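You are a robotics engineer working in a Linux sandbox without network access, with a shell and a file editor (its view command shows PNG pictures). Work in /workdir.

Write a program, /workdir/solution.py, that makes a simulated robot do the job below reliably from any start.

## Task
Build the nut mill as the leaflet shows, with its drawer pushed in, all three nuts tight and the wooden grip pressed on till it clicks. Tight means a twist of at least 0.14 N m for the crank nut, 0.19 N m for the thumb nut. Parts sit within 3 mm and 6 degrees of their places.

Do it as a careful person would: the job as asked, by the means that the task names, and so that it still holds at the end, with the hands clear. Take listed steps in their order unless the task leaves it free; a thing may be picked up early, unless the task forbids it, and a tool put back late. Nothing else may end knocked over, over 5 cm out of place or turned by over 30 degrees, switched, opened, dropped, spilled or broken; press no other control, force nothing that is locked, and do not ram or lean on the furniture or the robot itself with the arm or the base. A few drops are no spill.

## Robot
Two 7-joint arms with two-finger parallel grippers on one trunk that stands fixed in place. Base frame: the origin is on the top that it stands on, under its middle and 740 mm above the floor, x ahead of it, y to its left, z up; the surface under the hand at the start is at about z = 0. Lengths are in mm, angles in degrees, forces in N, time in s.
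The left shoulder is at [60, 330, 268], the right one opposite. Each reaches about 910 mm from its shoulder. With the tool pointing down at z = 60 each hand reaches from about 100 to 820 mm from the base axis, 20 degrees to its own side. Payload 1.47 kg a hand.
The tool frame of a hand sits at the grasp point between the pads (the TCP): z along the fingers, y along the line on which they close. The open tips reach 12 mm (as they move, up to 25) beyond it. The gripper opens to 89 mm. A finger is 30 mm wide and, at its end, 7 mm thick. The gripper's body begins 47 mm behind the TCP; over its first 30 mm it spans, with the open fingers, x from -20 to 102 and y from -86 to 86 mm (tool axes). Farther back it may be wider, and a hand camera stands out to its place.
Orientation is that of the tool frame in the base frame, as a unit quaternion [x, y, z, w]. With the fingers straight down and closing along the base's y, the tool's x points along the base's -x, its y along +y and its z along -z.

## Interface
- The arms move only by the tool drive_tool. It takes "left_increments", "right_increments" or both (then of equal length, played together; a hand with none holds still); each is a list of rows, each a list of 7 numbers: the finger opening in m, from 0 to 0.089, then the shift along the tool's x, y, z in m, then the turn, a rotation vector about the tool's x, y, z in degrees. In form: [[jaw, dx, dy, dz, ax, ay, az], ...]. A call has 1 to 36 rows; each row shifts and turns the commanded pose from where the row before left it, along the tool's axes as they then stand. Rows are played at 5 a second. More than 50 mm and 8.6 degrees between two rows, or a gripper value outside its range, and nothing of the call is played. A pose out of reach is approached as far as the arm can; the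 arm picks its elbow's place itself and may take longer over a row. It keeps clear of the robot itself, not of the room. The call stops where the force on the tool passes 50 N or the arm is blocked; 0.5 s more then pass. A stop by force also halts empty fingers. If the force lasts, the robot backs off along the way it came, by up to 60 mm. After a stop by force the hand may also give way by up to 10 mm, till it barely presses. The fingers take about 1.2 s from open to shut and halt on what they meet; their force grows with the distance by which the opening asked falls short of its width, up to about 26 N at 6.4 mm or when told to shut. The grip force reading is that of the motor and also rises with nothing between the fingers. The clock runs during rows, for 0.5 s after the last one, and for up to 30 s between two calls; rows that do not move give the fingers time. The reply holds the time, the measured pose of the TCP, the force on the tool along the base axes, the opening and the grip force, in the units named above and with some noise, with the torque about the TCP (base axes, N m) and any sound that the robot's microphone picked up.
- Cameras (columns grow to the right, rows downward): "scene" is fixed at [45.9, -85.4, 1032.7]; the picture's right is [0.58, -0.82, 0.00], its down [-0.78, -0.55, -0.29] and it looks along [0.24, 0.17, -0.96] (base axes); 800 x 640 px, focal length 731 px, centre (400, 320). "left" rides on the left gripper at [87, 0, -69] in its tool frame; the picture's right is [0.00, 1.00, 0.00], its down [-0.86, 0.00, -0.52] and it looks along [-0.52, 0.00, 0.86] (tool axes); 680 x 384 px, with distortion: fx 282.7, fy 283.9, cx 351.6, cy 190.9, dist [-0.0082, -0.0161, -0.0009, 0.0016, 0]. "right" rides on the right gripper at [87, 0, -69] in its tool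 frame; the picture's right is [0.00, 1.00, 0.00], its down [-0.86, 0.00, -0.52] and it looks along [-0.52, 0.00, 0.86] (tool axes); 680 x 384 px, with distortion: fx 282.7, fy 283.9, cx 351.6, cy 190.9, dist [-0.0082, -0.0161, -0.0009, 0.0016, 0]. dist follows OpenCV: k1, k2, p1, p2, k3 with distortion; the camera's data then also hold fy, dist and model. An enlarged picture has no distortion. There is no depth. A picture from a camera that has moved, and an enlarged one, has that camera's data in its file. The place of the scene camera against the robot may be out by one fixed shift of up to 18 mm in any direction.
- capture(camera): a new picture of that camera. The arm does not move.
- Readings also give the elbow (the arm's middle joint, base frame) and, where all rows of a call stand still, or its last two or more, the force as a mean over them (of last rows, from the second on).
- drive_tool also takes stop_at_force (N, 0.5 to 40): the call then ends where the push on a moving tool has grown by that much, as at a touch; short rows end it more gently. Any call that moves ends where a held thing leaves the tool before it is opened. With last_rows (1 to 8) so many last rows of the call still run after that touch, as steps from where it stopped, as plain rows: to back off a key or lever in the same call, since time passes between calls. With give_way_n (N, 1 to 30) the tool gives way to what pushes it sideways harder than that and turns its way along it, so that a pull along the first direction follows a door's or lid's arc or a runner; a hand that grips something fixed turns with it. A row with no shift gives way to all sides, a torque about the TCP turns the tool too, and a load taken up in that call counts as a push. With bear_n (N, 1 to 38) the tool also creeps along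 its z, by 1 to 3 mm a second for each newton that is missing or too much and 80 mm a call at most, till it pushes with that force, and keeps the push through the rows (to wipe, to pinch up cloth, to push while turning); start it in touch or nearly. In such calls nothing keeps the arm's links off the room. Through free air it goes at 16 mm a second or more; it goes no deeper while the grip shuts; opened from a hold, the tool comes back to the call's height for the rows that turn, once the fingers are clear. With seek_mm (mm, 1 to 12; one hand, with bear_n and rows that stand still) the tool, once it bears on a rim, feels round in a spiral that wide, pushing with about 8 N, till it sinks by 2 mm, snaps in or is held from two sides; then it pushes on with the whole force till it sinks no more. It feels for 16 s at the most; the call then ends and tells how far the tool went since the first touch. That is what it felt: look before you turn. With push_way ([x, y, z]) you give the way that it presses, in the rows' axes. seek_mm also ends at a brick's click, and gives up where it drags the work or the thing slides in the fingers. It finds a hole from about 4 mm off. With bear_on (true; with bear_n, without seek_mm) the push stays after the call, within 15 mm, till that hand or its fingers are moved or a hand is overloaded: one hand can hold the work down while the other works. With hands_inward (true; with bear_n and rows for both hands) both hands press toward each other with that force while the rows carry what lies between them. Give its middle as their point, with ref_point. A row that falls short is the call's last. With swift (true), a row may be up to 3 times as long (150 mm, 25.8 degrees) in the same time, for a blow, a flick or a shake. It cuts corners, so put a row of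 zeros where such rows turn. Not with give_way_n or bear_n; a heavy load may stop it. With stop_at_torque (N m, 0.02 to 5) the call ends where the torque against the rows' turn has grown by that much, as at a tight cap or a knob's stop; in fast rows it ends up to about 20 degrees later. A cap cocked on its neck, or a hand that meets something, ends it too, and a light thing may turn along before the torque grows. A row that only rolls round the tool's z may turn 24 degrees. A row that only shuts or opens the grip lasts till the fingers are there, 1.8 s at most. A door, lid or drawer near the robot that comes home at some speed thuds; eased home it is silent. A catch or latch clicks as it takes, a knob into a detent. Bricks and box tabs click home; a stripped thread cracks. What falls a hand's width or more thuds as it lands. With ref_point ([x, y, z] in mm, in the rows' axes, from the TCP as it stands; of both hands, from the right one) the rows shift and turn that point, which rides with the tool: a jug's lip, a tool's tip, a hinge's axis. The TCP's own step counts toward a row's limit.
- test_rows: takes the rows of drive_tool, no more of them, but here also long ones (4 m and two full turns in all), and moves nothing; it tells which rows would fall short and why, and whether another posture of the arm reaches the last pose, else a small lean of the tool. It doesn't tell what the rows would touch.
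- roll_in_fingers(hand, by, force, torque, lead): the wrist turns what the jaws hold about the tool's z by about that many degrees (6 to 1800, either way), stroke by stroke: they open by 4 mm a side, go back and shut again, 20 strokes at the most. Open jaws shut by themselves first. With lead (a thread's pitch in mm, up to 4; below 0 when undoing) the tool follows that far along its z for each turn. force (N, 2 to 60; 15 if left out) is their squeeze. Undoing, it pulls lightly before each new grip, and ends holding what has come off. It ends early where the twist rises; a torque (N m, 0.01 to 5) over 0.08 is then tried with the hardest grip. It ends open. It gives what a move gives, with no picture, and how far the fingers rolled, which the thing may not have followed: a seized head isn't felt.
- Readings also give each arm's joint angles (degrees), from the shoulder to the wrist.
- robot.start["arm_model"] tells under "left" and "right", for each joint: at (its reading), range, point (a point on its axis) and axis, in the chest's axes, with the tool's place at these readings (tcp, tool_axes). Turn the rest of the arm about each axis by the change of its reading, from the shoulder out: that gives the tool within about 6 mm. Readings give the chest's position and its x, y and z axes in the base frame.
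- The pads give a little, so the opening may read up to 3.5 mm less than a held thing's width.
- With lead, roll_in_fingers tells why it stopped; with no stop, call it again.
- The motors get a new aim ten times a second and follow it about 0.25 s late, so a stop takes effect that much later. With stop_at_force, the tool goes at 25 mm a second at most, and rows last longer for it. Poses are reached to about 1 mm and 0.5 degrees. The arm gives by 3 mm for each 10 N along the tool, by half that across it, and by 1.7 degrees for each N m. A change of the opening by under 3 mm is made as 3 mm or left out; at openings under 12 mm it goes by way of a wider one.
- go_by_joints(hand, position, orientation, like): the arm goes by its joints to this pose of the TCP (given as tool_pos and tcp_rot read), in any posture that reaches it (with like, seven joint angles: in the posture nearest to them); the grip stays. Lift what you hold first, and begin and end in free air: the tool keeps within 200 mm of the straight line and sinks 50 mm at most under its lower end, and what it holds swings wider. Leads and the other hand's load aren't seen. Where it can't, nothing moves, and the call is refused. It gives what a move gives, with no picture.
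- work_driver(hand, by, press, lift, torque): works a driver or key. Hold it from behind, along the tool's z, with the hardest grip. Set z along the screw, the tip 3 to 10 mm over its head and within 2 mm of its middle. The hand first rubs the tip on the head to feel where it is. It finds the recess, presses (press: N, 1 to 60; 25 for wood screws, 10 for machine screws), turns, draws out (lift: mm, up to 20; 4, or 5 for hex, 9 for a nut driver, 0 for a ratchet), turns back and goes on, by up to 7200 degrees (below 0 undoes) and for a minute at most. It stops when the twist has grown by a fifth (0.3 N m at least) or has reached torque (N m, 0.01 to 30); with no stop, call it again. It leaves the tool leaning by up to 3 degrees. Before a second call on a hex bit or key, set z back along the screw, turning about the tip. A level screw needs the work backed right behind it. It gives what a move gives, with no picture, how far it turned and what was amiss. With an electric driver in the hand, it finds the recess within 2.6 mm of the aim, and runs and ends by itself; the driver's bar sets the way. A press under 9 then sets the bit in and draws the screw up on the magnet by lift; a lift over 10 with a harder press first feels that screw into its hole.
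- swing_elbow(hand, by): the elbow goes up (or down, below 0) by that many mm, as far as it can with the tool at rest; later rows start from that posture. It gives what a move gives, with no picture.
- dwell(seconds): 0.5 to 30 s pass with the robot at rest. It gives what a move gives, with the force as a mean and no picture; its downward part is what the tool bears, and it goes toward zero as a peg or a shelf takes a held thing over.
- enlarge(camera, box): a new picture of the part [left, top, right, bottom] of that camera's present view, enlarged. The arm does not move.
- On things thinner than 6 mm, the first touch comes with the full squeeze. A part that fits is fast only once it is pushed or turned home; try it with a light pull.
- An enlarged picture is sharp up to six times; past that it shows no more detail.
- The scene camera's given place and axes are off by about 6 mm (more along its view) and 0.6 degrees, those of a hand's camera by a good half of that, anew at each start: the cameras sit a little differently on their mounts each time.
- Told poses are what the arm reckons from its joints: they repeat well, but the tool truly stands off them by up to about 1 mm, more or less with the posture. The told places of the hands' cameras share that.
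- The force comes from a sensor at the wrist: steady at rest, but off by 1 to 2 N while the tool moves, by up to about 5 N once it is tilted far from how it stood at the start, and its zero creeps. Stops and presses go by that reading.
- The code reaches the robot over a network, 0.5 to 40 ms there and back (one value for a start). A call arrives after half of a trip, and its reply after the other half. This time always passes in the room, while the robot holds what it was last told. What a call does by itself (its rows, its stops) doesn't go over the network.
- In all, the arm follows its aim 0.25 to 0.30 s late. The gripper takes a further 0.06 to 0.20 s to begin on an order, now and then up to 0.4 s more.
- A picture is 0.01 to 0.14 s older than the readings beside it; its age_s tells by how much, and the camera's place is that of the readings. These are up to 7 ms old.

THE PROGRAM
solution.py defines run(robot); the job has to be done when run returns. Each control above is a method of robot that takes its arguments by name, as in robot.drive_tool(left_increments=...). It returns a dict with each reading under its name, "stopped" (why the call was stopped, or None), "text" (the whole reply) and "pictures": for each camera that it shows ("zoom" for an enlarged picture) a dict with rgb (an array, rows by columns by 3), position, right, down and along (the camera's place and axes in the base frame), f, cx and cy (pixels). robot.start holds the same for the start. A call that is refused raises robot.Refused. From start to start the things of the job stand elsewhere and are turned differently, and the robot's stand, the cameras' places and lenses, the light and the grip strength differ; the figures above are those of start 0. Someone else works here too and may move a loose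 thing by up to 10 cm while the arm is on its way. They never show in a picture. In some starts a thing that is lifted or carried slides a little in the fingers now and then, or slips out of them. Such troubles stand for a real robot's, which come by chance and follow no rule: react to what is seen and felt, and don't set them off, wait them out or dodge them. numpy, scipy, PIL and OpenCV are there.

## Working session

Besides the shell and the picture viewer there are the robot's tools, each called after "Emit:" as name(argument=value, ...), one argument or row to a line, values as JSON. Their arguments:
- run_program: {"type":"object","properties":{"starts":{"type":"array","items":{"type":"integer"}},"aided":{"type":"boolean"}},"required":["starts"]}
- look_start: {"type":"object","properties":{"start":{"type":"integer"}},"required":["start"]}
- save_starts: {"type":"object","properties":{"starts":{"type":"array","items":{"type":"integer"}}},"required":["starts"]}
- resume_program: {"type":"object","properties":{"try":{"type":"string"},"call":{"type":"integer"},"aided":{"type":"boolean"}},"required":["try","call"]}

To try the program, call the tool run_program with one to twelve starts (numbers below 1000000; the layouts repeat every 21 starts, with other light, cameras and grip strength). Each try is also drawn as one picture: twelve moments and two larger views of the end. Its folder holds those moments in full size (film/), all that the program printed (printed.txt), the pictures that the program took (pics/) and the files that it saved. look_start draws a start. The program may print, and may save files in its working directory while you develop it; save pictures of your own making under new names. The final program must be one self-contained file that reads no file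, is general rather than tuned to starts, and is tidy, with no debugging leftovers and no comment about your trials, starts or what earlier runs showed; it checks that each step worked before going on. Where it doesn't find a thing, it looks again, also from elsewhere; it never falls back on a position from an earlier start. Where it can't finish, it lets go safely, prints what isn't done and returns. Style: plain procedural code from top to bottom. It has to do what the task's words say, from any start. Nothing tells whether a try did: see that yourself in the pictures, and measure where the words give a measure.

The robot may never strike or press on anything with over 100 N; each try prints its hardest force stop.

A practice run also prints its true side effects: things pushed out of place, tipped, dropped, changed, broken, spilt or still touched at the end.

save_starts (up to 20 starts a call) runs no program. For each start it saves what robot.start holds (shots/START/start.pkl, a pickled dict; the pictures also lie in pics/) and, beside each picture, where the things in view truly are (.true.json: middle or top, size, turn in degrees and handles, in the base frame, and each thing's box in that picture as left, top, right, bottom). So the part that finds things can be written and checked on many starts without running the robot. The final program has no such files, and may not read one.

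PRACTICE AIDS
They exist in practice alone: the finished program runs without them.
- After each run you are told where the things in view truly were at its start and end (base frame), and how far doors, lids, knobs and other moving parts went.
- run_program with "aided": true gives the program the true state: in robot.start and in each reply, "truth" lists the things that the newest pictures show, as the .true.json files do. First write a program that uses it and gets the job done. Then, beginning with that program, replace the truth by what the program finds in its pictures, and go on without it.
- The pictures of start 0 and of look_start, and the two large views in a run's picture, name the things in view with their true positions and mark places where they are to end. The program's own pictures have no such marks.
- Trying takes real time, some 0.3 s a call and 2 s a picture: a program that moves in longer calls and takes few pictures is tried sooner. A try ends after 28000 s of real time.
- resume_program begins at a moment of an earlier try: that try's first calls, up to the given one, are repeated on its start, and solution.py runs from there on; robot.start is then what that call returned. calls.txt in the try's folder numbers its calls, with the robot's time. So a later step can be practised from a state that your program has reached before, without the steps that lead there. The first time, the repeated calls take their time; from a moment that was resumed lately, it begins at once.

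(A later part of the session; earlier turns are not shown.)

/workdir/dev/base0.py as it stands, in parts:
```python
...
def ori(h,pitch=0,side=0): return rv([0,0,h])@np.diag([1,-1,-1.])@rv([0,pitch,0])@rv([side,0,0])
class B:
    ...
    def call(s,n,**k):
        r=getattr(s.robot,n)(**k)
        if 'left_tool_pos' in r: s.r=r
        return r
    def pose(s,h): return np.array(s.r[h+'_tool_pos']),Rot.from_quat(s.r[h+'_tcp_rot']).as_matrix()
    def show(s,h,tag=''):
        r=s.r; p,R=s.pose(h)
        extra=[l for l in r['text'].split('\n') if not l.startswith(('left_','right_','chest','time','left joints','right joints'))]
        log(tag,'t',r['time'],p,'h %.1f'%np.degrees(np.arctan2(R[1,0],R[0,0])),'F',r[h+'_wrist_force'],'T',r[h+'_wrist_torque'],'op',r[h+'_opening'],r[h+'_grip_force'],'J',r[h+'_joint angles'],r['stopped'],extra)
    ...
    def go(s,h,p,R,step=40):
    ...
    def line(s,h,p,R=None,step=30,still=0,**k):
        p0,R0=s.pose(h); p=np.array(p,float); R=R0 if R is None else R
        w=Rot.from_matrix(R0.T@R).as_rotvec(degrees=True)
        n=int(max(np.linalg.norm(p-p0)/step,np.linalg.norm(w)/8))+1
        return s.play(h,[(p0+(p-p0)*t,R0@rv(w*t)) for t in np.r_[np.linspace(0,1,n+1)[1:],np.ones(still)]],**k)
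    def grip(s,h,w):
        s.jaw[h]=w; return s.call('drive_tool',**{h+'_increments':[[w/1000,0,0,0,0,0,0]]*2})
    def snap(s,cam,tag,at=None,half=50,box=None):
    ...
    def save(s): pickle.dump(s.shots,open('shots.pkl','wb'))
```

```bash
cd /workdir && cat src/00_head.py src/10_geometry.py src/20_shapes.py src/30_fitting.py dev/base0.py
```

```text
"""Builds the nut mill."""

import cv2
import numpy as np
from scipy.spatial.transform import Rotation


# ---------------------------------------------------------------------------------------------
# Poses (4 x 4 matrices; mm and degrees)
# ---------------------------------------------------------------------------------------------

def wrap(angle):
    return (angle + 180) % 360 - 180


def spin(vector):
    """Rotation matrix of a rotation vector."""
    return cv2.Rodrigues(np.radians(np.asarray(vector, float)))[0]


def spin_of(matrix):
    """Rotation vector of a rotation matrix."""
    return Rotation.from_matrix(matrix).as_rotvec(degrees=True)


def pose_at(place=(0, 0, 0), axes=np.eye(3)):
    pose = np.eye(4)
    pose[:3, :3], pose[:3, 3] = axes, place
    return pose


def flat_pose(x, y, z=0, yaw=0):
    return pose_at((x, y, z), spin((0, 0, yaw)))


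def turned(vector):
    return pose_at(axes=spin(vector))


def inverse(pose):
    return pose_at(-pose[:3, :3].T @ pose[:3, 3], pose[:3, :3].T)


def shifted(pose, shift):
    """The pose moved along the base's axes."""
    return pose_at(pose[:3, 3] + shift, pose[:3, :3])


def carry(pose, points):
    return np.asarray(points, float) @ pose[:3, :3].T + pose[:3, 3]


def bearing(vector):
    return np.degrees(np.arctan2(vector[1], vector[0]))


def angle_between(a, b):
    return np.degrees(np.arctan2(np.linalg.norm(np.cross(a, b)), np.dot(a, b)))


def shortest_turn(a, b):
    """Rotation vector that takes direction a to direction b."""
    axis = np.cross(a, b)
    return axis / max(np.linalg.norm(axis), 1e-9) * angle_between(a, b)


def gap_between(a, b):
    """Level distance between the origins of two poses."""
    return np.linalg.norm(a[:2, 3] - b[:2, 3])


# ---------------------------------------------------------------------------------------------
# Shapes: solids that hide things, and edges (point, tangent) that show in pictures
# ---------------------------------------------------------------------------------------------

def rim(radius, z, x=0, y=0):
    a = np.linspace(0, 2 * np.pi, int(np.clip(radius * 4, 24, 90)), endpoint=False)
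    c, s, o = np.cos(a), np.sin(a), np.zeros_like(a)
    return np.c_[x + radius * c, y + radius * s, z + o, -s, c, o]


def seam(a, b):
    a, b = np.array(a, float), np.array(b, float)
    length = np.linalg.norm(b - a)
    count = int(np.clip(length / 2, 5, 40))
    points = a + np.outer(np.linspace(0.08, 0.92, count), b - a)
    return np.c_[points, np.tile((b - a) / length, (count, 1))]


def frame(x0, x1, y0, y1, z):
    corners = [(x0, y0, z), (x1, y0, z), (x1, y1, z), (x0, y1, z)]
    return np.vstack([seam(corners[i - 1], corners[i]) for i in range(4)])


def block(x0, x1, y0, y1, z0, z1):
    return {'low': np.array([x0, y0, z0], float), 'high': np.array([x1, y1, z1], float)}


def lathe(outer, inner=None, x=0, y=0, outline=True):
    """A turned solid; its profiles are (radius, z) from the foot up."""
    outer = np.array(outer, float)
    radius = outer[:, 0].max()
    solid = block(x - radius, x + radius, y - radius, y + radius, outer[0, 1], outer[-1, 1])
    inner = np.array([(-1, 0)] if inner is None else inner, float)
    return dict(solid, outer=outer, inner=inner, axis=np.array([x, y]), outline=outline)


def shape(solids, edges=()):
    return {'solids': solids, 'edges': np.vstack([np.zeros((0, 6)), *edges]),
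            'low': np.min([s['low'] for s in solids], 0),
            'high': np.max([s['high'] for s in solids], 0)}


def buried(form, points, skin=0.2):
    """Which points lie deeper than skin inside the shape."""
    inside = np.zeros(len(points), bool)
    near = np.flatnonzero(((points > form['low'] + skin) & (points < form['high'] - skin)).all(1))
    for solid in form['solids']:
        p = points[near]
        hit = near[((p > solid['low'] + skin) & (p < solid['high'] - skin)).all(1)]
        if 'outer' in solid:
            p = points[hit]
            r = np.linalg.norm(p[:, :2] - solid['axis'], axis=1)
            outer, inner = (np.interp(p[:, 2], solid[k][:, 1], solid[k][:, 0]) for k in ('outer', 'inner'))
            hit = hit[(r < outer - skin) & (r > inner + skin)]
        inside[hit] = True
    return inside


def hidden(points, eye, things, skin=0.2):
    """Which points any of the (shape, pose) pairs hides from the eye."""
    covered = np.zeros(len(points), bool)
    for form, pose in things:
        back = inverse(pose)
        start = carry(back, points)
        way = carry(back, eye) - start
        way[np.abs(way) < 1e-9] = 1e-9
        a, b = (form['low'] + min(skin, 0) - start) / way, (form['high'] - min(skin, 0) - start) / way
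        enter, leave = np.minimum(a, b).max(1).clip(0), np.maximum(a, b).min(1).clip(max=1)
        rays = np.flatnonzero((leave > enter) & ~covered)
        steps = enter[rays, None] + (leave - enter)[rays, None] * np.linspace(0.08, 1, 28) ** 2
        probes = start[rays, None] + steps[..., None] * way[rays, None]
        covered[rays] = buried(form, probes.reshape(-1, 3), skin).reshape(steps.shape).any(1)
    return covered


def outlines(form, eye):
    """Edges along which the turned solids curve away from an eye (in the shape's axes)."""
    edges = []
    for solid in form['solids']:
        if solid.get('outline'):
            across = eye[:2] - solid['axis']
            for (r0, z0), (r1, z1) in zip(solid['outer'], solid['outer'][1:]):
                if z1 - z0 > 2:
                    lean = (r0 + (r1 - r0) / (z1 - z0) * (eye[2] - z0)) / np.linalg.norm(across)
                    for side in (-1, 1) if abs(lean) < 0.95 else ():
                        a = np.radians(bearing(across)) + side * np.arccos(lean)
                        way = np.array([np.cos(a), np.sin(a)])
                        edges.append(seam([*solid['axis'] + r0 * way, z0], [*solid['axis'] + r1 * way, z1]))
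    return edges


# ---------------------------------------------------------------------------------------------
# Fitting shapes to pictures
# ---------------------------------------------------------------------------------------------

def project(view, points):
    """Pixels and depths of points."""
    q = (np.asarray(points, float) - view['pose'][:3, 3]) @ view['pose'][:3, :3]
    depth = np.maximum(q[..., 2], 1e-3)
    return view['centre'] + view['f'] * q[..., :2] / depth[..., None], depth


def onto_level(view, pixels, z=0):
    """Where the rays of pixels meet the level z."""
    flat = (np.asarray(pixels, float) - view['centre']) / view['f']
    rays = np.concatenate([flat, np.ones_like(flat[..., :1])], -1) @ view['pose'][:3, :3].T
    eye = view['pose'][:3, 3]
    return eye + rays * (z - eye[2]) / np.minimum(rays[..., 2:], -1e-3)


def in_picture(view, pixels, border=2):
    size = np.array(view['rgb'].shape[1::-1])
    return ((pixels >= border) & (pixels <= size - 1 - border)).all(-1)


def sample(image, pixels):
    """Image values at an array (rows by columns by 2) of pixels."""
    grid = np.ascontiguousarray(pixels, np.float32)
    return cv2.remap(image, grid, None, cv2.INTER_LINEAR, borderMode=cv2.BORDER_REPLICATE)


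def slopes(view, blur):
    """The picture's colour gradient as a tensor (xx, xy, yy), in contrast per edge."""
    blur = 2 ** (round(2 * np.log2(max(blur, 1))) / 2)
    if blur not in view['slopes']:
        tone = cv2.GaussianBlur(np.sqrt(view['rgb'] / view['light'] + 0.01).astype(np.float32), (0, 0), blur)
        tone = 2.5 * tone - 1.5 * tone.mean(2, keepdims=True)
        gx, gy = (cv2.Scharr(tone, -1, *d) * np.float32(2.5 * blur / 32) for d in ((1, 0), (0, 1)))
        view['slopes'][blur] = np.dstack([(gx * gx).mean(2), (gx * gy).mean(2), (gy * gy).mean(2)])
    return view['slopes'][blur]


def edge_strength(view, pixels, normals, blur):
    """Contrast across edges, from 0 to 1; pixels has a row for each normal."""
    xx, xy, yy = np.moveaxis(sample(slopes(view, blur), pixels), -1, 0)
    nx, ny = normals[:, :1], normals[:, 1:]
    across = (xx * nx * nx + 2 * xy * nx * ny + yy * ny * ny).clip(0)
    return (np.sqrt(across) - 1.5 * np.sqrt((xx + yy - across).clip(0))).clip(0)


def visible_edges(form, pose, view, others=()):
    """The shape's edge points that the view shows, with their pixels, normals and depths."""
    eye = view['pose'][:3, 3]
    edges = np.vstack([form['edges'], *outlines(form, carry(inverse(pose), eye))])
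    points = carry(pose, edges[:, :3])
    pixels, depth = project(view, points)
    along = (project(view, points + 0.1 * edges[:, 3:] @ pose[:3, :3].T)[0] - pixels) * depth[:, None] / view['f']
    length = np.linalg.norm(along, axis=1)
    keep = in_picture(view, pixels, 4) & (length > 0.02) & (depth > 20)
    keep[keep] = ~hidden(points[keep], eye, [(form, pose), *others])
    keep[keep] = ~hidden(points[keep], eye, view['screens'], -1.5)
    return points[keep], pixels[keep], along[keep, ::-1] * [1, -1] / length[keep, None], depth[keep]


def edge_misses(form, pose, view, span, others=()):
    """For each edge point: itself, the way in space across it, the picture's offset, and a weight."""
    points, pixels, normals, depth = visible_edges(form, pose, view, others)
    if len(points) < 3:
        return np.zeros((0, 3)), np.zeros((0, 3)), np.zeros(0), np.zeros(0)
    scale = view['f'] / depth
    span = max(span, 2 / np.median(scale))
    steps = np.linspace(-1.5 * span, 1.5 * span, 37)
    probes = pixels[:, None] + steps[:, None] * (normals * scale[:, None])[:, None]
    strength = edge_strength(view, probes, normals, span * np.median(scale) / 8)
    left, mid, right = strength[:, :-2], strength[:, 1:-1], strength[:, 2:]
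    worth = ((mid > left) & (mid >= right)) * mid / (mid + 0.06) * np.exp(-(steps[1:-1] / span) ** 2)
    pick = np.arange(len(points)), worth.argmax(1)
    bend = np.minimum(left[pick] - 2 * mid[pick] + right[pick], -1e-9)
    offset = steps[1:-1][pick[1]] + (steps[1] - steps[0]) * ((left[pick] - right[pick]) / (2 * bend)).clip(-1, 1)
    slant = (normals * (pixels - view['centre'])).sum(1) / view['f']
    weight = (worth[pick] > 0) * mid[pick] ** 2 / (mid[pick] ** 2 + 0.03 ** 2)
    return points, np.c_[normals, -slant] @ view['pose'][:3, :3].T, offset, weight


def fit(form, pose, views, play, spans=(2, 1, 0.6, 0.4, 0.3), others=()):
    """Draws the shape onto the pictures' edges.

    play tells how far it may shift along and turn about the base's axes (six standard deviations).
    Gives the pose and the share of its edges that the pictures bear out.
    """
    play, moved, match = np.maximum(play, 1e-4), np.zeros(6), 0.0
    for span in spans:
        points, ways, offset, weight = map(np.concatenate, zip(*(
            edge_misses(form, pose, view, span, others) for view in views)))
        if len(points) < 12:
            return pose, 0.0
        rates = np.c_[ways, np.radians(np.cross(points - pose[:3, 3], ways))]
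        step, miss = robust_step(rates, offset, weight, span, play, moved)
        moved += step
        pose = pose_at(pose[:3, 3] + step[:3], spin(step[3:]) @ pose[:3, :3])
        match = np.mean(weight * np.exp(-(miss / max(spans[-1], 0.3)) ** 2))
    return pose, match


def robust_step(rates, offset, weight, span, play, moved):
    """Least squares that discounts stray edges and leans on the play; gives the step and what is left."""
    step = np.zeros(len(play))
    for width in (span, span / 2, span / 3, span / 3):
        trust = weight / (1 + ((offset - rates @ step) / width) ** 2) ** 2 * 300 / len(offset)
        step = np.linalg.solve(rates.T @ (trust[:, None] * rates) + np.diag(play ** -2.0),
                               rates.T @ (trust * offset) - moved / play ** 2)
    return step, offset - rates @ step


def sweep(form, poses, views, shifts, grain, others=()):
    """The best of the poses, each tried at all the shifts (about grain apart), and its score."""
    best, found = -1.0, poses[0]
    for pose in poses:
        total, count = np.zeros(len(shifts)), 8
        for view in views:
            points, _, normals, depth = visible_edges(form, pose, view, others)
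            if len(points) > 8:
                some = slice(None, None, len(points) // 200 + 1)
                pixels = project(view, points[some, None] + shifts)[0]
                strength = edge_strength(view, pixels, normals[some], 0.6 * grain * view['f'] / np.median(depth))
                total += (strength / (strength + 0.06) * in_picture(view, pixels)).sum(0)
                count += len(pixels)
        if total.max() / count > best:
            best, found = total.max() / count, shifted(pose, shifts[total.argmax()])
    return found, best


def level_grid(reach, grain):
    steps = np.arange(-round(reach / grain), round(reach / grain) + 1) * grain
    return np.array([(x, y, 0) for x in steps for y in steps if np.hypot(x, y) <= reach + grain / 2], float)


import numpy as np, cv2, time, pickle
from scipy.spatial.transform import Rotation as Rot
LOG=open('log.txt','a',buffering=1)
def log(*a): print(*a,file=LOG)
np.set_printoptions(precision=2,suppress=True,linewidth=200)
SH={'left':np.array([60,330.]),'right':np.array([60,-330.])}
def wrap(a): return (a+180)%360-180
def rv(v): return Rot.from_rotvec(v,degrees=True).as_matrix()
def ori(h,pitch=0,side=0): return rv([0,0,h])@np.diag([1,-1,-1.])@rv([0,pitch,0])@rv([side,0,0])
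class B:
    def __init__(s,robot):
        s.robot=robot; s.r=robot.start; s.jaw={h:min(89,s.r[h+'_opening']) for h in SH}; s.shots=[]
    def call(s,n,**k):
        r=getattr(s.robot,n)(**k)
        if 'left_tool_pos' in r: s.r=r
        return r
    def pose(s,h): return np.array(s.r[h+'_tool_pos']),Rot.from_quat(s.r[h+'_tcp_rot']).as_matrix()
    def show(s,h,tag=''):
        r=s.r; p,R=s.pose(h)
        extra=[l for l in r['text'].split('\n') if not l.startswith(('left_','right_','chest','time','left joints','right joints'))]
        log(tag,'t',r['time'],p,'h %.1f'%np.degrees(np.arctan2(R[1,0],R[0,0])),'F',r[h+'_wrist_force'],'T',r[h+'_wrist_torque'],'op',r[h+'_opening'],r[h+'_grip_force'],'J',r[h+'_joint angles'],r['stopped'],extra)
    def param(s,h,p,R):
        d=p[:2]-SH[h]; az=np.degrees(np.arctan2(d[1],d[0]))
        z=R[:,2]; ax=np.cross([0,0,-1],z); n=np.linalg.norm(ax); lean=ax/max(n,1e-9)*np.degrees(np.arctan2(n,-z[2]))
        R0=rv(-lean)@R; hd=np.degrees(np.arctan2(R0[1,0],R0[0,0]))
        l=rv([0,0,-az])@lean
        return np.array([az,np.hypot(*d),p[2],wrap(hd-az),l[0],l[1]])
    def unparam(s,h,q):
        Z=rv([0,0,q[0]])
        return np.r_[SH[h],0]+Z@[q[1],0,q[2]], Z@rv([q[4],q[5],0])@ori(q[3])
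    def rows(s,h,poses):
        p,R=s.pose(h); out=[]
        for p1,R1 in poses:
            out.append([s.jaw[h]/1000,*(R.T@(p1-p)/1000),*Rot.from_matrix(R.T@R1).as_rotvec(degrees=True)]); p,R=p1,R1
        return [[float(v) for v in r] for r in out]
    def play(s,h,poses,**k):
        rows=s.rows(h,poses)
        for i in range(0,len(rows),36):
            r=s.call('drive_tool',**{h+'_increments':rows[i:i+36]},**k)
            if r['stopped']: break
        return r
    def go(s,h,p,R,step=40):
        p=np.array(p,float); a=s.param(h,*s.pose(h)); b=s.param(h,p,R)
        j7=s.r[h+'_joint angles'][6]*(1 if h=='left' else -1); a[3]=j7+wrap(a[3]-j7)
        n=1
        while True:
            P=[s.unparam(h,a+(b-a)*t) for t in np.linspace(0,1,n+1)[1:]]
            rows=np.array(s.rows(h,P))
            if np.linalg.norm(rows[:,1:4],axis=1).max()<step/1000 and np.linalg.norm(rows[:,4:],axis=1).max()<8.3: break
            n+=1
        return s.play(h,P+[P[-1]]*3)
    def line(s,h,p,R=None,step=30,still=0,**k):
        p0,R0=s.pose(h); p=np.array(p,float); R=R0 if R is None else R
        w=Rot.from_matrix(R0.T@R).as_rotvec(degrees=True)
        n=int(max(np.linalg.norm(p-p0)/step,np.linalg.norm(w)/8))+1
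        return s.play(h,[(p0+(p-p0)*t,R0@rv(w*t)) for t in np.r_[np.linspace(0,1,n+1)[1:],np.ones(still)]],**k)
    def grip(s,h,w):
        s.jaw[h]=w; return s.call('drive_tool',**{h+'_increments':[[w/1000,0,0,0,0,0,0]]*2})
    def snap(s,cam,tag,at=None,half=50,box=None):
        if at is not None:
            if cam=='scene': c=s.robot.start['pictures']['scene']; d=np.array(at)-c['position']; q=np.array([d@c['right'],d@c['down'],d@c['along']]); f,cx,cy,asp=c['f'],400,320,800/640
            else:
                p,R=s.pose(cam); d=R.T@(np.array(at)-p)-[87,0,-69]; q=np.array([d[1],d@[-.856,0,-.517],d@[-.517,0,.856]]); f,cx,cy,asp=283,351.6,190.9,680/385
            u,v=cx+f*q[0]/q[2],cy+f*q[1]/q[2]; w=f*half/q[2]
            W,H=(800,640) if cam=='scene' else (680,384); w=min(w,H/2); u=np.clip(u,w*asp,W-w*asp); v=np.clip(v,w,H-w)
            box=[max(0,int(u-w*asp)),max(0,int(v-w)),min(W,int(u+w*asp)),min(H,int(v+w))]
        r=s.call('enlarge',camera=cam,box=box) if box else s.call('capture',camera=cam)
        pic=list(r['pictures'].values())[0]
        s.shots.append(dict(tag=tag,cam=cam,pic=pic,pose=s.pose(cam) if cam!='scene' else None,opening=s.r.get(cam+'_opening')))
        return r
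    def save(s): pickle.dump(s.shots,open('shots.pkl','wb'))
```

View /workdir/start0/pics/000_scene.png

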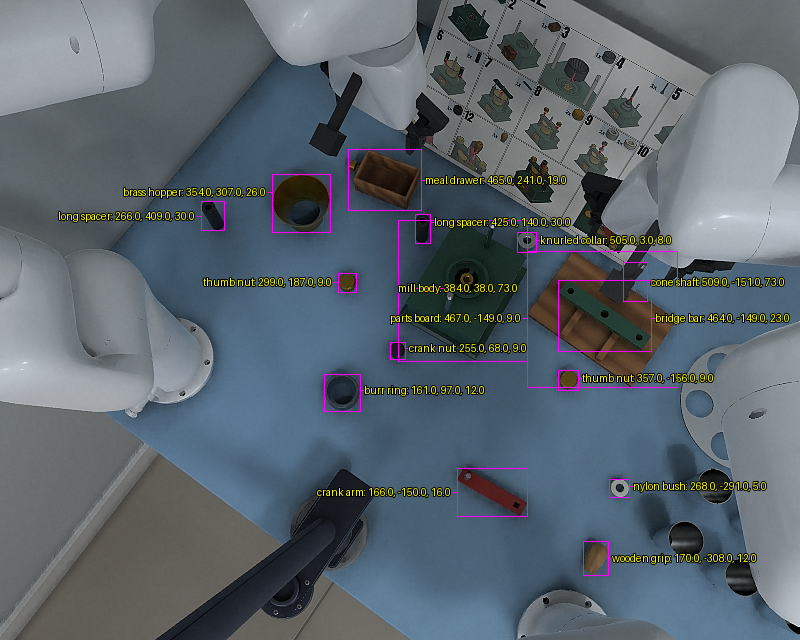

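```bash
cd /workdir && cat dev/m2.py dev/meas.py dev/mont.py; python3 -c "
import json
for s in [10,0]:
    t=json.load(open(f'shots/{s}/pics/000_scene.true.json'))
    print(type(t))
    for o in (t if isinstance(t,list) else t.get('things',t)): print(o)
"; ls shots/0/pics; python3 -c "
import pickle
s=pickle.load(open('/workdir/shots/0/start.pkl','rb'))
print(s.keys()); print(s['arm_model'])"
```

```text
import sys; sys.path.insert(0,'/workdir/dev')
for f in ('00_head','10_geometry','20_shapes','30_fitting'): exec(open(f'/workdir/src/{f}.py').read())
import meas
from meas import S,rect,ax
def V(i,x=None):
    v=meas.view(i) if x is None else meas.view(i,x)
    return dict(rgb=v['rgb'],pose=pose_at(v['eye'],v['axes']),f=v['f'],centre=np.array([v['cx'],v['cy']]),slopes={},light=np.float32(130),screens=[],eye=v['eye'],axes=v['axes'],cx=v['cx'],cy=v['cy'])
def draw(form,pose,v,others=(),s=1.5,gain=1.7):
    im=cv2.resize(np.clip(v['rgb'][:,:,::-1]*gain,0,255).astype('u1'),None,fx=s,fy=s,interpolation=cv2.INTER_CUBIC)
    for p in visible_edges(form,pose,v,others)[1]: cv2.circle(im,tuple(np.round(((p+.5)*s-.5)*16).astype(int)),16,(0,0,255),-1,cv2.LINE_AA,4)
    return im
def peaks(E,A,B,n=10):
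    from scipy.ndimage import maximum_filter
    I=np.argwhere((E==maximum_filter(E,7))); I=sorted(I,key=lambda i:-E[tuple(i)])[:n]
    return ' '.join('(%.1f,%.1f|%.2f)'%(A[i[0]],B[i[1]],E[tuple(i)]) for i in I)
def emap(views,pose,mk,A,B,n=10):
    e0=mk(A[0],B[0]); ea=mk(A[0]+1,B[0])-e0; eb=mk(A[0],B[0]+1)-e0
    E=np.zeros((len(A),len(B)))
    for v in views:
        P=carry(pose,e0[:,:3]); px,d=project(v,P); al=project(v,P+.1*e0[:,3:]@pose[:3,:3].T)[0]-px; nr=al[:,::-1]*[1,-1]/np.linalg.norm(al,axis=1)[:,None]
        for i,a in enumerate(A):
            Q=carry(pose,e0[:,None,:3]+ea[:,None,:3]*(a-A[0])+eb[:,None,:3]*(B-B[0])[None,:,None]); px=project(v,Q)[0]
            s=edge_strength(v,px,nr,1)*in_picture(v,px); E[i]+=(s/(s+.1)).mean(0)/len(views)
    return peaks(E,A,B,n)
def circ(r,z):
    a=np.linspace(0,6.283,72); return np.c_[r*np.cos(a),r*np.sin(a),z+0*a,-np.sin(a),np.cos(a),0*a]
import pickle,numpy as np,cv2,sys
from scipy.spatial.transform import Rotation as Rot
np.set_printoptions(precision=2,suppress=True,linewidth=200)
S=pickle.load(open('/workdir/runs/007_start10/shots.pkl','rb')); X=np.load('/workdir/dev/cal10.npy')
def view(i,x=X):
    p=S[i]['pic']; R=np.array([p['right'],p['down'],p['along']]).T; u,s,v=np.linalg.svd(R); R=u@v
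    return dict(rgb=p['rgb'],eye=np.array(p['position'])+R@x[:3],axes=R@Rot.from_rotvec(x[3:6],degrees=True).as_matrix(),f=p['f'],cx=p['cx']-.5,cy=p['cy']-.5)
def proj(v,P):
    q=(P-v['eye'])@v['axes']; return np.stack([v['cx']+v['f']*q[...,0]/q[...,2],v['cy']+v['f']*q[...,1]/q[...,2]],-1)
def rect(v,o,a,b,ra,rb,s,tick=10,gain=1.7):
    A,B=np.meshgrid(np.arange(ra[0],ra[1],1/s),np.arange(rb[1],rb[0],-1/s))
    uv=proj(v,np.array(o)+A[...,None]*a+B[...,None]*b).astype('f4')
    im=np.clip(cv2.remap(v['rgb'][:,:,::-1],uv[...,0],uv[...,1],cv2.INTER_CUBIC)*gain,0,255).astype('u1')
    for t in np.arange(np.ceil(ra[0]/tick)*tick,ra[1],tick):
        for w in np.arange(np.ceil(rb[0]/tick)*tick,rb[1],tick): cv2.circle(im,(int(round((t-ra[0])*s)),int(round((rb[1]-w)*s))),1,(0,255,255),-1)
        cv2.putText(im,'%g'%t,(int((t-ra[0])*s)-6,10),0,.33,(0,255,255),1)
    for w in np.arange(np.ceil(rb[0]/tick)*tick,rb[1],tick): cv2.putText(im,'%g'%w,(0,int((rb[1]-w)*s)+3),0,.33,(0,255,255),1)
    return im
def ax(yaw): c,s=np.cos(np.radians(yaw)),np.sin(np.radians(yaw)); return np.array([c,s,0]),np.array([-s,c,0]),np.array([0,0,1.])
import cv2,numpy as np,sys
def mont(files,out,cols=4,w=400,gain=1.6):
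    ims=[]
    for a in files:
        im=cv2.imread(a) if isinstance(a,str) else a
        im=np.clip(im*float(gain),0,255).astype('u1')
        im=cv2.resize(im,(w,int(im.shape[0]*w/im.shape[1])),interpolation=cv2.INTER_AREA)
        if isinstance(a,str): cv2.putText(im,a.split('/')[-1][:-4],(4,14),0,0.45,(0,255,255),1)
        ims.append(im)
    h=max(i.shape[0] for i in ims)
    ims=[np.pad(i,((0,h-i.shape[0]),(0,0),(0,0))) for i in ims]
    while len(ims)%cols: ims.append(ims[0]*0)
    cv2.imwrite(out,np.vstack([np.hstack(ims[i:i+cols]) for i in range(0,len(ims),cols)]))
if __name__=='__main__':
    mont(sys.argv[5:],sys.argv[1],int(sys.argv[2]),int(sys.argv[3]),float(sys.argv[4]))
<class 'dict'>
{'name': 'mill body', 'centre': [451.0, 245.0, 73.0], 'size': [160.0, 130.0, 146.0], 'yaw': -82.0, 'tilt': 0, 'foot_top_z': [0.0, 146.0], 'box': [393, 231, 553, 400]}
{'name': 'meal drawer', 'centre': [136.0, 474.0, 19.0], 'size': [55.0, 107.0, 38.0], 'yaw': 9.0, 'tilt': 0, 'foot_top_z': [0.0, 38.0], 'box': [184, 340, 201, 369]}
{'name': 'burr ring', 'centre': [453.0, 432.0, 12.0], 'size': [48.0, 48.0, 24.0], 'yaw': 79.0, 'tilt': 0, 'foot_top_z': [0.0, 24.0], 'box': [366, 251, 400, 284]}
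{'name': 'cone shaft', 'centre': [428.0, 26.0, 73.0], 'size': [29.0, 29.0, 124.0], 'yaw': -102.0, 'tilt': 0, 'foot_top_z': [11.0, 135.0], 'box': [581, 368, 615, 454]}
{'name': 'brass hopper', 'centre': [326.0, 568.0, 26.0], 'size': [85.0, 85.0, 52.0], 'yaw': 12.0, 'tilt': 0, 'foot_top_z': [0.0, 52.0], 'box': [223, 218, 282, 276]}
{'name': 'bridge bar', 'centre': [384.0, 36.0, 23.0], 'size': [142.0, 24.0, 10.0], 'yaw': -102.0, 'tilt': 0, 'foot_top_z': [18.0, 28.0], 'box': [516, 407, 613, 511]}
{'name': 'nylon bush', 'centre': [166.0, 93.0, 5.0], 'size': [24.0, 23.0, 10.0], 'yaw': 10.0, 'tilt': 0, 'foot_top_z': [0.0, 10.0], 'box': [360, 529, 384, 554]}
{'name': 'knurled collar', 'centre': [261.0, 258.0, 8.0], 'size': [28.0, 27.0, 15.0], 'yaw': 97.0, 'tilt': 0, 'foot_top_z': [0.0, 15.0], 'box': [336, 390, 361, 416]}
{'name': 'crank arm', 'centre': [216.0, 25.0, 16.0], 'size': [97.0, 20.0, 32.0], 'yaw': 142.0, 'tilt': 0, 'foot_top_z': [0.0, 32.0], 'box': [405, 542, 505, 572]}
{'name': 'long spacer', 'centre': [345.0, 222.0, 30.0], 'size': [20.0, 19.0, 60.0], 'yaw': 20.0, 'tilt': 0, 'foot_top_z': [0.0, 60.0], 'box': [414, 350, 432, 397]}
{'name': 'long spacer', 'centre': [314.0, 343.0, 30.0], 'size': [20.0, 19.0, 60.0], 'yaw': -157.0, 'tilt': 0, 'foot_top_z': [0.0, 60.0], 'box': [332, 310, 350, 355]}
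{'name': 'wooden grip', 'centre': [224.0, 115.0, 12.0], 'size': [26.0, 26.0, 40.0], 'yaw': 100.0, 'tilt': 83, 'foot_top_z': [-6.0, 30.0], 'box': [387, 474, 415, 512]}
{'name': 'crank nut', 'centre': [270.0, 165.0, 9.0], 'size': [22.0, 22.0, 18.0], 'yaw': 154.0, 'tilt': 0, 'foot_top_z': [0.0, 18.0], 'box': [395, 434, 415, 456]}
{'name': 'thumb nut', 'centre': [145.0, 174.0, 9.0], 'size': [26.0, 26.0, 18.0], 'yaw': 145.0, 'tilt': 0, 'foot_top_z': [0.0, 18.0], 'box': [296, 486, 321, 513]}
{'name': 'thumb nut', 'centre': [238.0, 358.0, 9.0], 'size': [26.0, 26.0, 18.0], 'yaw': 164.0, 'tilt': 0, 'foot_top_z': [0.0, 18.0], 'box': [274, 354, 296, 375]}
{'name': 'parts board', 'centre': [387.0, 35.0, 9.0], 'size': [180.0, 124.0, 18.0], 'yaw': -102.0, 'tilt': 0, 'foot_top_z': [0.0, 18.0], 'box': [471, 393, 661, 554]}
<class 'dict'>
{'name': 'mill body', 'centre': [384.0, 38.0, 73.0], 'size': [160.0, 130.0, 146.0], 'yaw': 4.0, 'tilt': 0, 'foot_top_z': [0.0, 146.0], 'box': [398, 220, 527, 361]}
{'name': 'meal drawer', 'centre': [465.0, 241.0, 19.0], 'size': [55.0, 107.0, 38.0], 'yaw': -169.0, 'tilt': 0, 'foot_top_z': [0.0, 38.0], 'box': [348, 149, 421, 210]}
{'name': 'burr ring', 'centre': [161.0, 97.0, 12.0], 'size': [48.0, 48.0, 24.0], 'yaw': -43.0, 'tilt': 0, 'foot_top_z': [0.0, 24.0], 'box': [324, 374, 360, 411]}
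{'name': 'cone shaft', 'centre': [509.0, -151.0, 73.0], 'size': [29.0, 29.0, 124.0], 'yaw': -93.0, 'tilt': 0, 'foot_top_z': [11.0, 135.0], 'box': [623, 262, 647, 301]}
{'name': 'brass hopper', 'centre': [354.0, 307.0, 26.0], 'size': [85.0, 85.0, 52.0], 'yaw': -76.0, 'tilt': 0, 'foot_top_z': [0.0, 52.0], 'box': [272, 174, 330, 232]}
{'name': 'bridge bar', 'centre': [464.0, -149.0, 23.0], 'size': [142.0, 24.0, 10.0], 'yaw': -93.0, 'tilt': 0, 'foot_top_z': [18.0, 28.0], 'box': [558, 280, 651, 351]}
{'name': 'nylon bush', 'centre': [268.0, -291.0, 5.0], 'size': [24.0, 23.0, 10.0], 'yaw': 171.0, 'tilt': 0, 'foot_top_z': [0.0, 10.0], 'box': [609, 479, 629, 497]}
{'name': 'knurled collar', 'centre': [505.0, 3.0, 8.0], 'size': [28.0, 27.0, 15.0], 'yaw': -168.0, 'tilt': 0, 'foot_top_z': [0.0, 15.0], 'box': [517, 232, 536, 252]}
{'name': 'crank arm', 'centre': [166.0, -150.0, 16.0], 'size': [97.0, 20.0, 32.0], 'yaw': 95.0, 'tilt': 0, 'foot_top_z': [0.0, 32.0], 'box': [457, 468, 527, 516]}
{'name': 'long spacer', 'centre': [266.0, 409.0, 30.0], 'size': [20.0, 19.0, 60.0], 'yaw': 86.0, 'tilt': 0, 'foot_top_z': [0.0, 60.0], 'box': [201, 201, 224, 230]}
{'name': 'long spacer', 'centre': [425.0, 140.0, 30.0], 'size': [20.0, 19.0, 60.0], 'yaw': 161.0, 'tilt': 0, 'foot_top_z': [0.0, 60.0], 'box': [415, 214, 430, 243]}
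{'name': 'wooden grip', 'centre': [170.0, -308.0, 12.0], 'size': [26.0, 26.0, 40.0], 'yaw': -109.0, 'tilt': 81, 'foot_top_z': [-7.0, 31.0], 'box': [583, 541, 608, 575]}
{'name': 'crank nut', 'centre': [255.0, 68.0, 9.0], 'size': [22.0, 22.0, 18.0], 'yaw': -21.0, 'tilt': 0, 'foot_top_z': [0.0, 18.0], 'box': [390, 342, 405, 359]}
{'name': 'thumb nut', 'centre': [357.0, -156.0, 9.0], 'size': [26.0, 26.0, 18.0], 'yaw': -173.0, 'tilt': 0, 'foot_top_z': [0.0, 18.0], 'box': [558, 370, 578, 390]}
{'name': 'thumb nut', 'centre': [299.0, 187.0, 9.0], 'size': [26.0, 26.0, 18.0], 'yaw': 154.0, 'tilt': 0, 'foot_top_z': [0.0, 18.0], 'box': [338, 273, 356, 292]}
{'name': 'parts board', 'centre': [467.0, -149.0, 9.0], 'size': [180.0, 124.0, 18.0], 'yaw': -93.0, 'tilt': 0, 'foot_top_z': [0.0, 18.0], 'box': [527, 251, 677, 387]}
000_left.json
000_left.png
000_left.true.json
000_right.json
000_right.png
000_right.true.json
000_scene.json
000_scene.png
000_scene.true.json
dict_keys(['stopped', 'text', 'time', 'left_tool_pos', 'left_tcp_rot', 'left_wrist_force', 'left_wrist_torque', 'left_opening', 'left_grip_force', 'left_joint angles', 'left_elbow', 'right_tool_pos', 'right_tcp_rot', 'right_wrist_force', 'right_wrist_torque', 'right_opening', 'right_grip_force', 'right_joint angles', 'right_elbow', 'chest position', 'chest axes', 'pictures', 'arm_model'])
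{'left': {'at': [41.81, -20.29, -18.97, 127.41, -6.9, 72.01, -153.92], 'range': [[-175.0, 175.0], [-116.0, 118.0], [-175.0, 175.0], [-3.0, 181.0], [-175.0, 175.0], [-95.0, 178.0], [-175.0, 175.0]], 'point': [[60.0, 330.0, 0.0], [60.0, 330.0, 0.0], [-15.7, 397.7, 274.9], [30.3, 379.4, 292.1], [348.4, 234.2, 259.3], [348.4, 234.2, 259.3], [416.7, 200.9, 162.3]], 'axis': [[0.0, 0.0, -1.0], [0.6666, 0.7454, 0.0], [0.2585, -0.2312, -0.9379], [0.4031, 0.9082, -0.1128], [-0.8544, 0.4176, 0.3093], [0.4395, 0.8982, 0.0015], [-0.0003, -0.0015, 1.0]], 'slides': [False, False, False, False, False, False, False], 'tcp': [416.7, 201.2, 12.5], 'tool_axes': [[-1.0, -0.0002, -0.0003], [-0.0002, 1.0, 0.0015], [0.0003, 0.0015, -1.0]]}, 'right': {'at': [41.45, -7.66, -12.4, 116.61, -1.75, 70.91, -150.32], 'range': [[-175.0, 175.0], [-116.0, 118.0], [-175.0, 175.0], [-3.0, 181.0], [-175.0, 175.0], [-95.0, 178.0], [-175.0, 175.0]], 'point': [[60.0, -330.0, 0.0], [60.0, -330.0, 0.0], [30.7, -355.9, 290.4], [76.3, -330.7, 297.3], [380.5, -159.7, 258.3], [380.5, -159.7, 258.3], [446.5, -122.1, 161.2]], 'axis': [[0.0, 0.0, 1.0], [-0.6619, 0.7496, 0.0], [-0.0999, -0.0883, 0.9911], [-0.4869, 0.873, 0.0286], [0.8206, 0.4684, -0.3275], [-0.4958, 0.8684, -0.0002], [-0.0004, -0.0005, -1.0]], 'slides': [False, False, False, False, False, False, False], 'tcp': [446.4, -122.1, 11.4], 'tool_axes': [[-1.0, -0.0007, 0.0004], [-0.0007, 1.0, -0.0005], [-0.0004, -0.0005, -1.0]]}}
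```

```bash
cd /workdir && ls runs/003_start5/pics runs/004_start10/pics | head -70; python3 -c "
import pickle
S=pickle.load(open('/workdir/runs/007_start10/shots.pkl','rb'))
print([(i,s['tag']) for i,s in enumerate(S)])"
```

```text
runs/003_start5/pics:
000_left.json
000_left.png
000_right.json
000_right.png
000_scene.json
000_scene.png
001_zoom.json
001_zoom.png
002_zoom.json
002_zoom.png
003_zoom.json
003_zoom.png
004_zoom.json
004_zoom.png
005_zoom.json
005_zoom.png
006_zoom.json
006_zoom.png
007_zoom.json
007_zoom.png
008_zoom.json
008_zoom.png

runs/004_start10/pics:
000_left.json
000_left.png
000_right.json
000_right.png
000_scene.json
000_scene.png
001_zoom.json
001_zoom.png
002_zoom.json
002_zoom.png
003_zoom.json
003_zoom.png
004_zoom.json
004_zoom.png
005_zoom.json
005_zoom.png
006_zoom.json
006_zoom.png
007_zoom.json
007_zoom.png
008_zoom.json
008_zoom.png
009_zoom.json
009_zoom.png
010_zoom.json
010_zoom.png
011_zoom.json
011_zoom.png
012_zoom.json
012_zoom.png
013_zoom.json
013_zoom.png
014_zoom.json
014_zoom.png
015_zoom.json
015_zoom.png
016_zoom.json
016_zoom.png
[(0, 'full'), (1, 'mill'), (2, 'seat'), (3, 'full'), (4, 'mill'), (5, 'seat'), (6, 'full'), (7, 'mill'), (8, 'seat'), (9, 'full'), (10, 'mill'), (11, 'seat'), (12, 'full'), (13, 'mill'), (14, 'seat'), (15, 'full'), (16, 'mill'), (17, 'seat'), (18, 'full'), (19, 'mill'), (20, 'seat'), (21, 'full'), (22, 'mill'), (23, 'seat'), (24, 'post'), (25, 'post'), (26, 'full'), (27, 'mill'), (28, 'seat'), (29, 'post'), (30, 'post'), (31, 'full'), (32, 'mill'), (33, 'seat'), (34, 'post'), (35, 'post'), (36, 'full'), (37, 'mill'), (38, 'seat'), (39, 'post'), (40, 'post'), (41, 'full'), (42, 'slot'), (43, 'full'), (44, 'slot'), (45, 'meal drawer'), (46, 'meal drawer'), (47, 'meal drawer'), (48, 'brass hopper'),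 (49, 'brass hopper'), (50, 'brass hopper'), (51, 'burr ring'), (52, 'burr ring'), (53, 'burr ring'), (54, 'long spacer'), (55, 'long spacer'), (56, 'long spacer'), (57, 'thumb nut'), (58, 'thumb nut'), (59, 'thumb nut'), (60, 'knurled collar'), (61, 'knurled collar'), (62, 'knurled collar'), (63, 'crank nut'), (64, 'crank nut'), (65, 'crank nut'), (66, 'wooden grip'), (67, 'wooden grip'), (68, 'wooden grip'), (69, 'nylon bush'), (70, 'nylon bush'), (71, 'nylon bush'), (72, 'crank arm'), (73, 'crank arm'), (74, 'crank arm'), (75, 'bridge bar'), (76, 'bridge bar'), (77, 'bridge bar'), (78, 'cone shaft'), (79, 'shaft tip'), (80, 'shaft foot'), (81, 'cone shaft'), (82, 'shaft tip'), (83, 'shaft foot'), (84, 'cone shaft'), (85, 'shaft tip'), (86, 'shaft foot'), (87, 'fingers'), (88, 'fingers'), (89, 'fingers'), (90, 'fingers'), (91, 'fingers'), (92, 'fingers'), (93, 'fingers')]
```

```bash
cd /workdir && python3 dev/mont.py dev/m.png 3 640 1.5 runs/003_start5/pics/00[1-6]_zoom.png
```

```text
(no output)
```

View /workdir/dev/m.png

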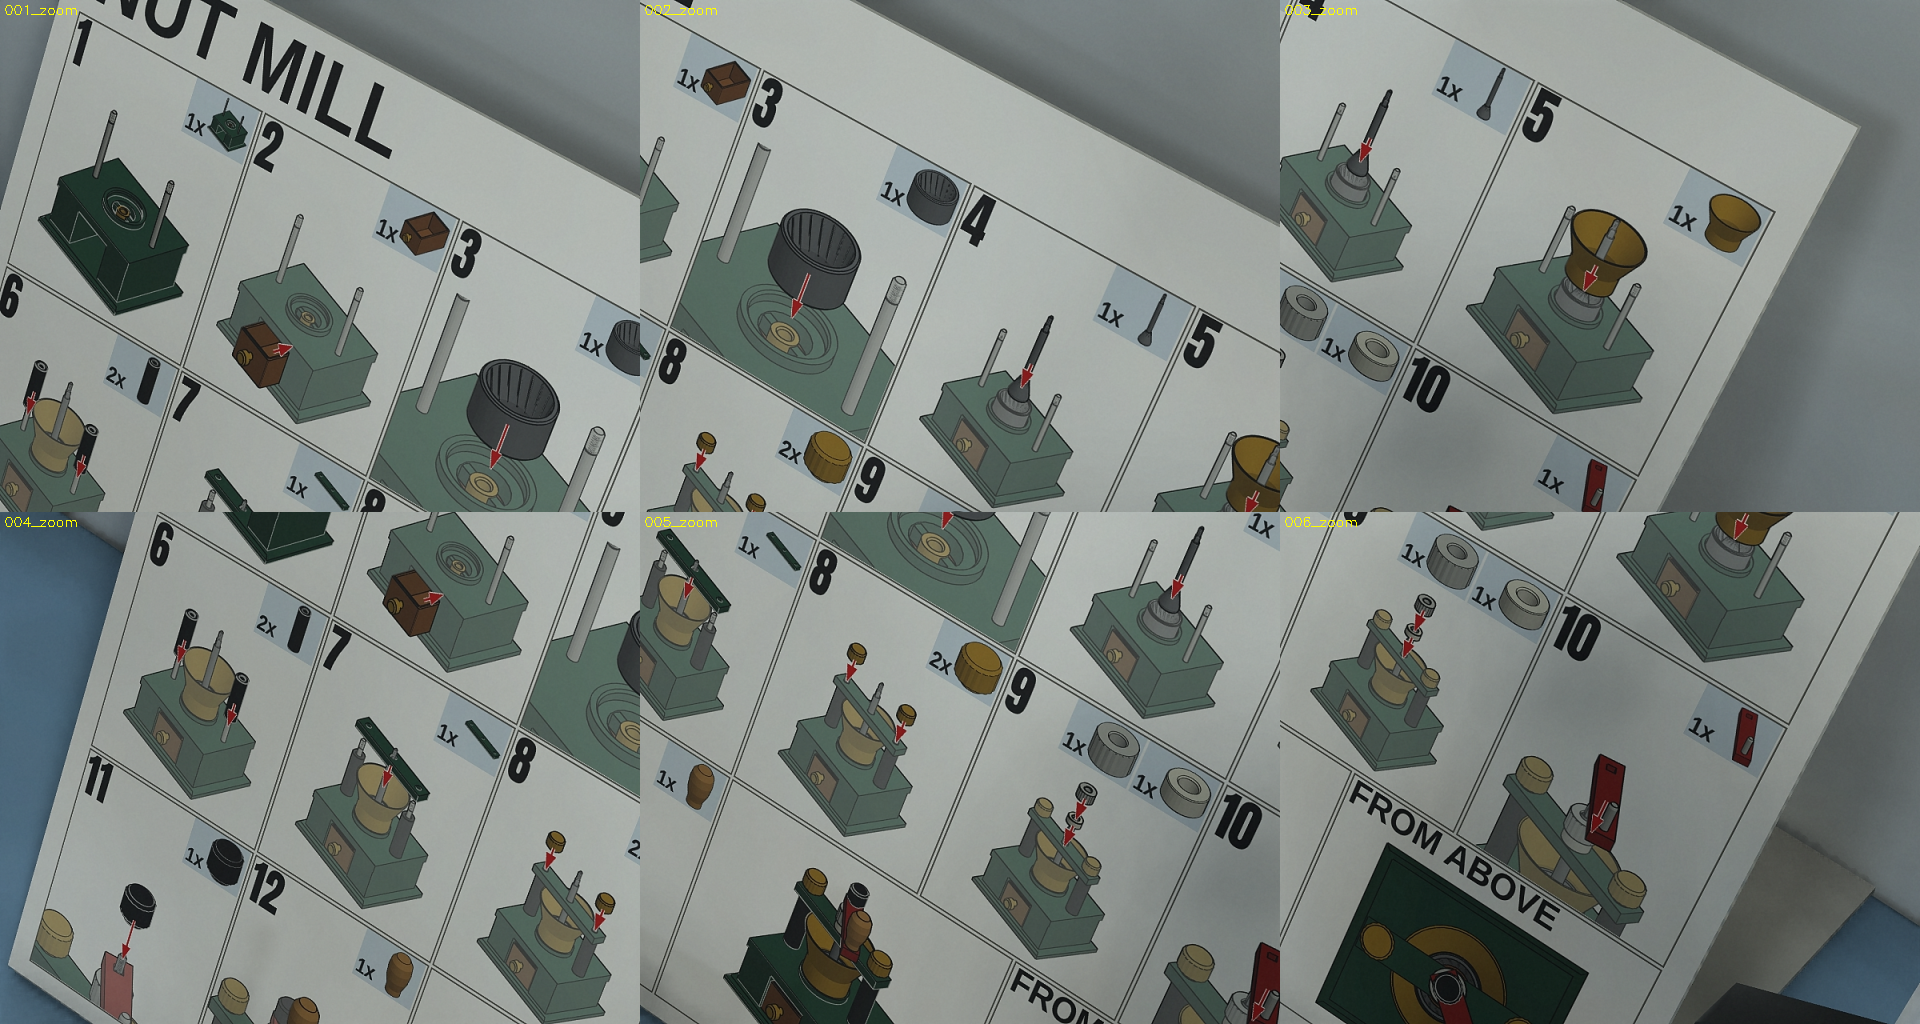

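```bash
cd /workdir && cat > solution.py <<'EOF'
import sys; sys.path.insert(0,'/workdir/dev')
from base0 import *
def run(robot):
    b=B(robot); L='left'
    p,R=b.pose(L); b.line(L,[p[0],p[1],330])
    b.go('right',[300,-380,330],ori(-120))
    M=[450.2,246.2]; yaw=-82.25
    b.go(L,M+[260],ori(yaw)); b.grip(L,76)
    b.line(L,M+[160],still=2); b.show(L)
    b.line(L,M+[70],step=4,stop_at_force=3); b.show(L,'down'); b.snap(L,'a'); b.snap('scene','a',[450,246,130],130)
    p,R=b.pose(L); b.line(L,M+[p[2]+6],still=2); b.show(L)
    b.call('dwell',seconds=0.6); b.show(L)
    b.grip(L,40); b.show(L,'grip'); b.snap(L,'a')
    p,R=b.pose(L)
    for dz in (3,6,10,20):
        b.line(L,M+[p[2]+dz],still=3); b.show(L,'lift')
    b.snap(L,'a')
    b.line(L,[400,246,p[2]+20],ori(yaw+45),step=10,still=3); b.show(L,'moved'); b.snap(L,'a')
    b.line(L,[400,246,p[2]+20],ori(yaw+45),step=10,still=3); b.show(L,'moved')
    b.line(L,[450,200,p[2]+20],ori(yaw+60),step=10,still=3); b.show(L,'moved')
    b.line(L,[450,200,p[2]],step=4,still=3); b.show(L,'down')
    b.grip(L,76); b.line(L,[450,200,260]); b.snap(L,'a')
    b.save()
EOF
```

```text
(no output)
```

Emit:
run_program(
  starts=[10],
  aided=true,
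)

```text
start 10: the program ran to its end; ended at 47 s after 26 calls; force stops 0; side effects: none; picture: runs/009_start10/film.png
truly, at the start (base frame, mm): mill body middle [451.0, 245.0, 73.0], turned -82.0 degrees; meal drawer middle [136.0, 474.0, 19.0], turned 9.0 degrees; burr ring middle [453.0, 432.0, 12.0], turned 79.0 degrees; cone shaft middle [428.0, 26.0, 73.0], turned -102.0 degrees; brass hopper middle [326.0, 568.0, 26.0], turned 12.0 degrees; bridge bar middle [384.0, 36.0, 23.0], turned -102.0 degrees; nylon bush middle [166.0, 93.0, 5.0], turned 10.0 degrees; knurled collar middle [261.0, 258.0, 8.0], turned 97.0 degrees; crank arm middle [216.0, 25.0, 16.0], turned 142.0 degrees; long spacer middle [345.0, 222.0, 30.0], turned 20.0 degrees; long spacer middle [314.0, 343.0, 30.0], turned -157.0 degrees; wooden grip middle [224.0, 115.0, 12.0], turned 100.0 degrees; crank nut middle [270.0, 165.0, 9.0], turned 154.0 degrees; thumb nut middle [145.0, 174.0, 9.0], turned 145.0 degrees; thumb nut middle [238.0, 358.0, 9.0], turned 164.0 degrees; parts board middle [387.0, 35.0, 9.0], turned -102.0 degrees
truly, at the end (base frame, mm): mill body middle [445.0, 246.0, 73.0], turned -82.0 degrees; meal drawer middle [136.0, 474.0, 19.0], turned 9.0 degrees; burr ring middle [453.0, 432.0, 12.0], turned 79.0 degrees; cone shaft middle [428.0, 26.0, 73.0], turned -102.0 degrees; brass hopper middle [326.0, 568.0, 26.0], turned 12.0 degrees; bridge bar middle [384.0, 36.0, 23.0], turned -102.0 degrees; nylon bush middle [166.0, 93.0, 5.0], turned 10.0 degrees; knurled collar middle [261.0, 258.0, 8.0], turned 97.0 degrees; crank arm middle [216.0, 25.0, 16.0], turned 142.0 degrees; long spacer middle [345.0, 222.0, 30.0], turned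 20.0 degrees; long spacer middle [314.0, 343.0, 30.0], turned -157.0 degrees; wooden grip middle [224.0, 115.0, 12.0], turned 100.0 degrees; crank nut middle [270.0, 165.0, 9.0], turned 154.0 degrees; thumb nut middle [145.0, 174.0, 9.0], turned 145.0 degrees; thumb nut middle [238.0, 358.0, 9.0], turned 164.0 degrees; leaflet middle [645.0, 264.0, 135.0], turned -89.0 degrees
```

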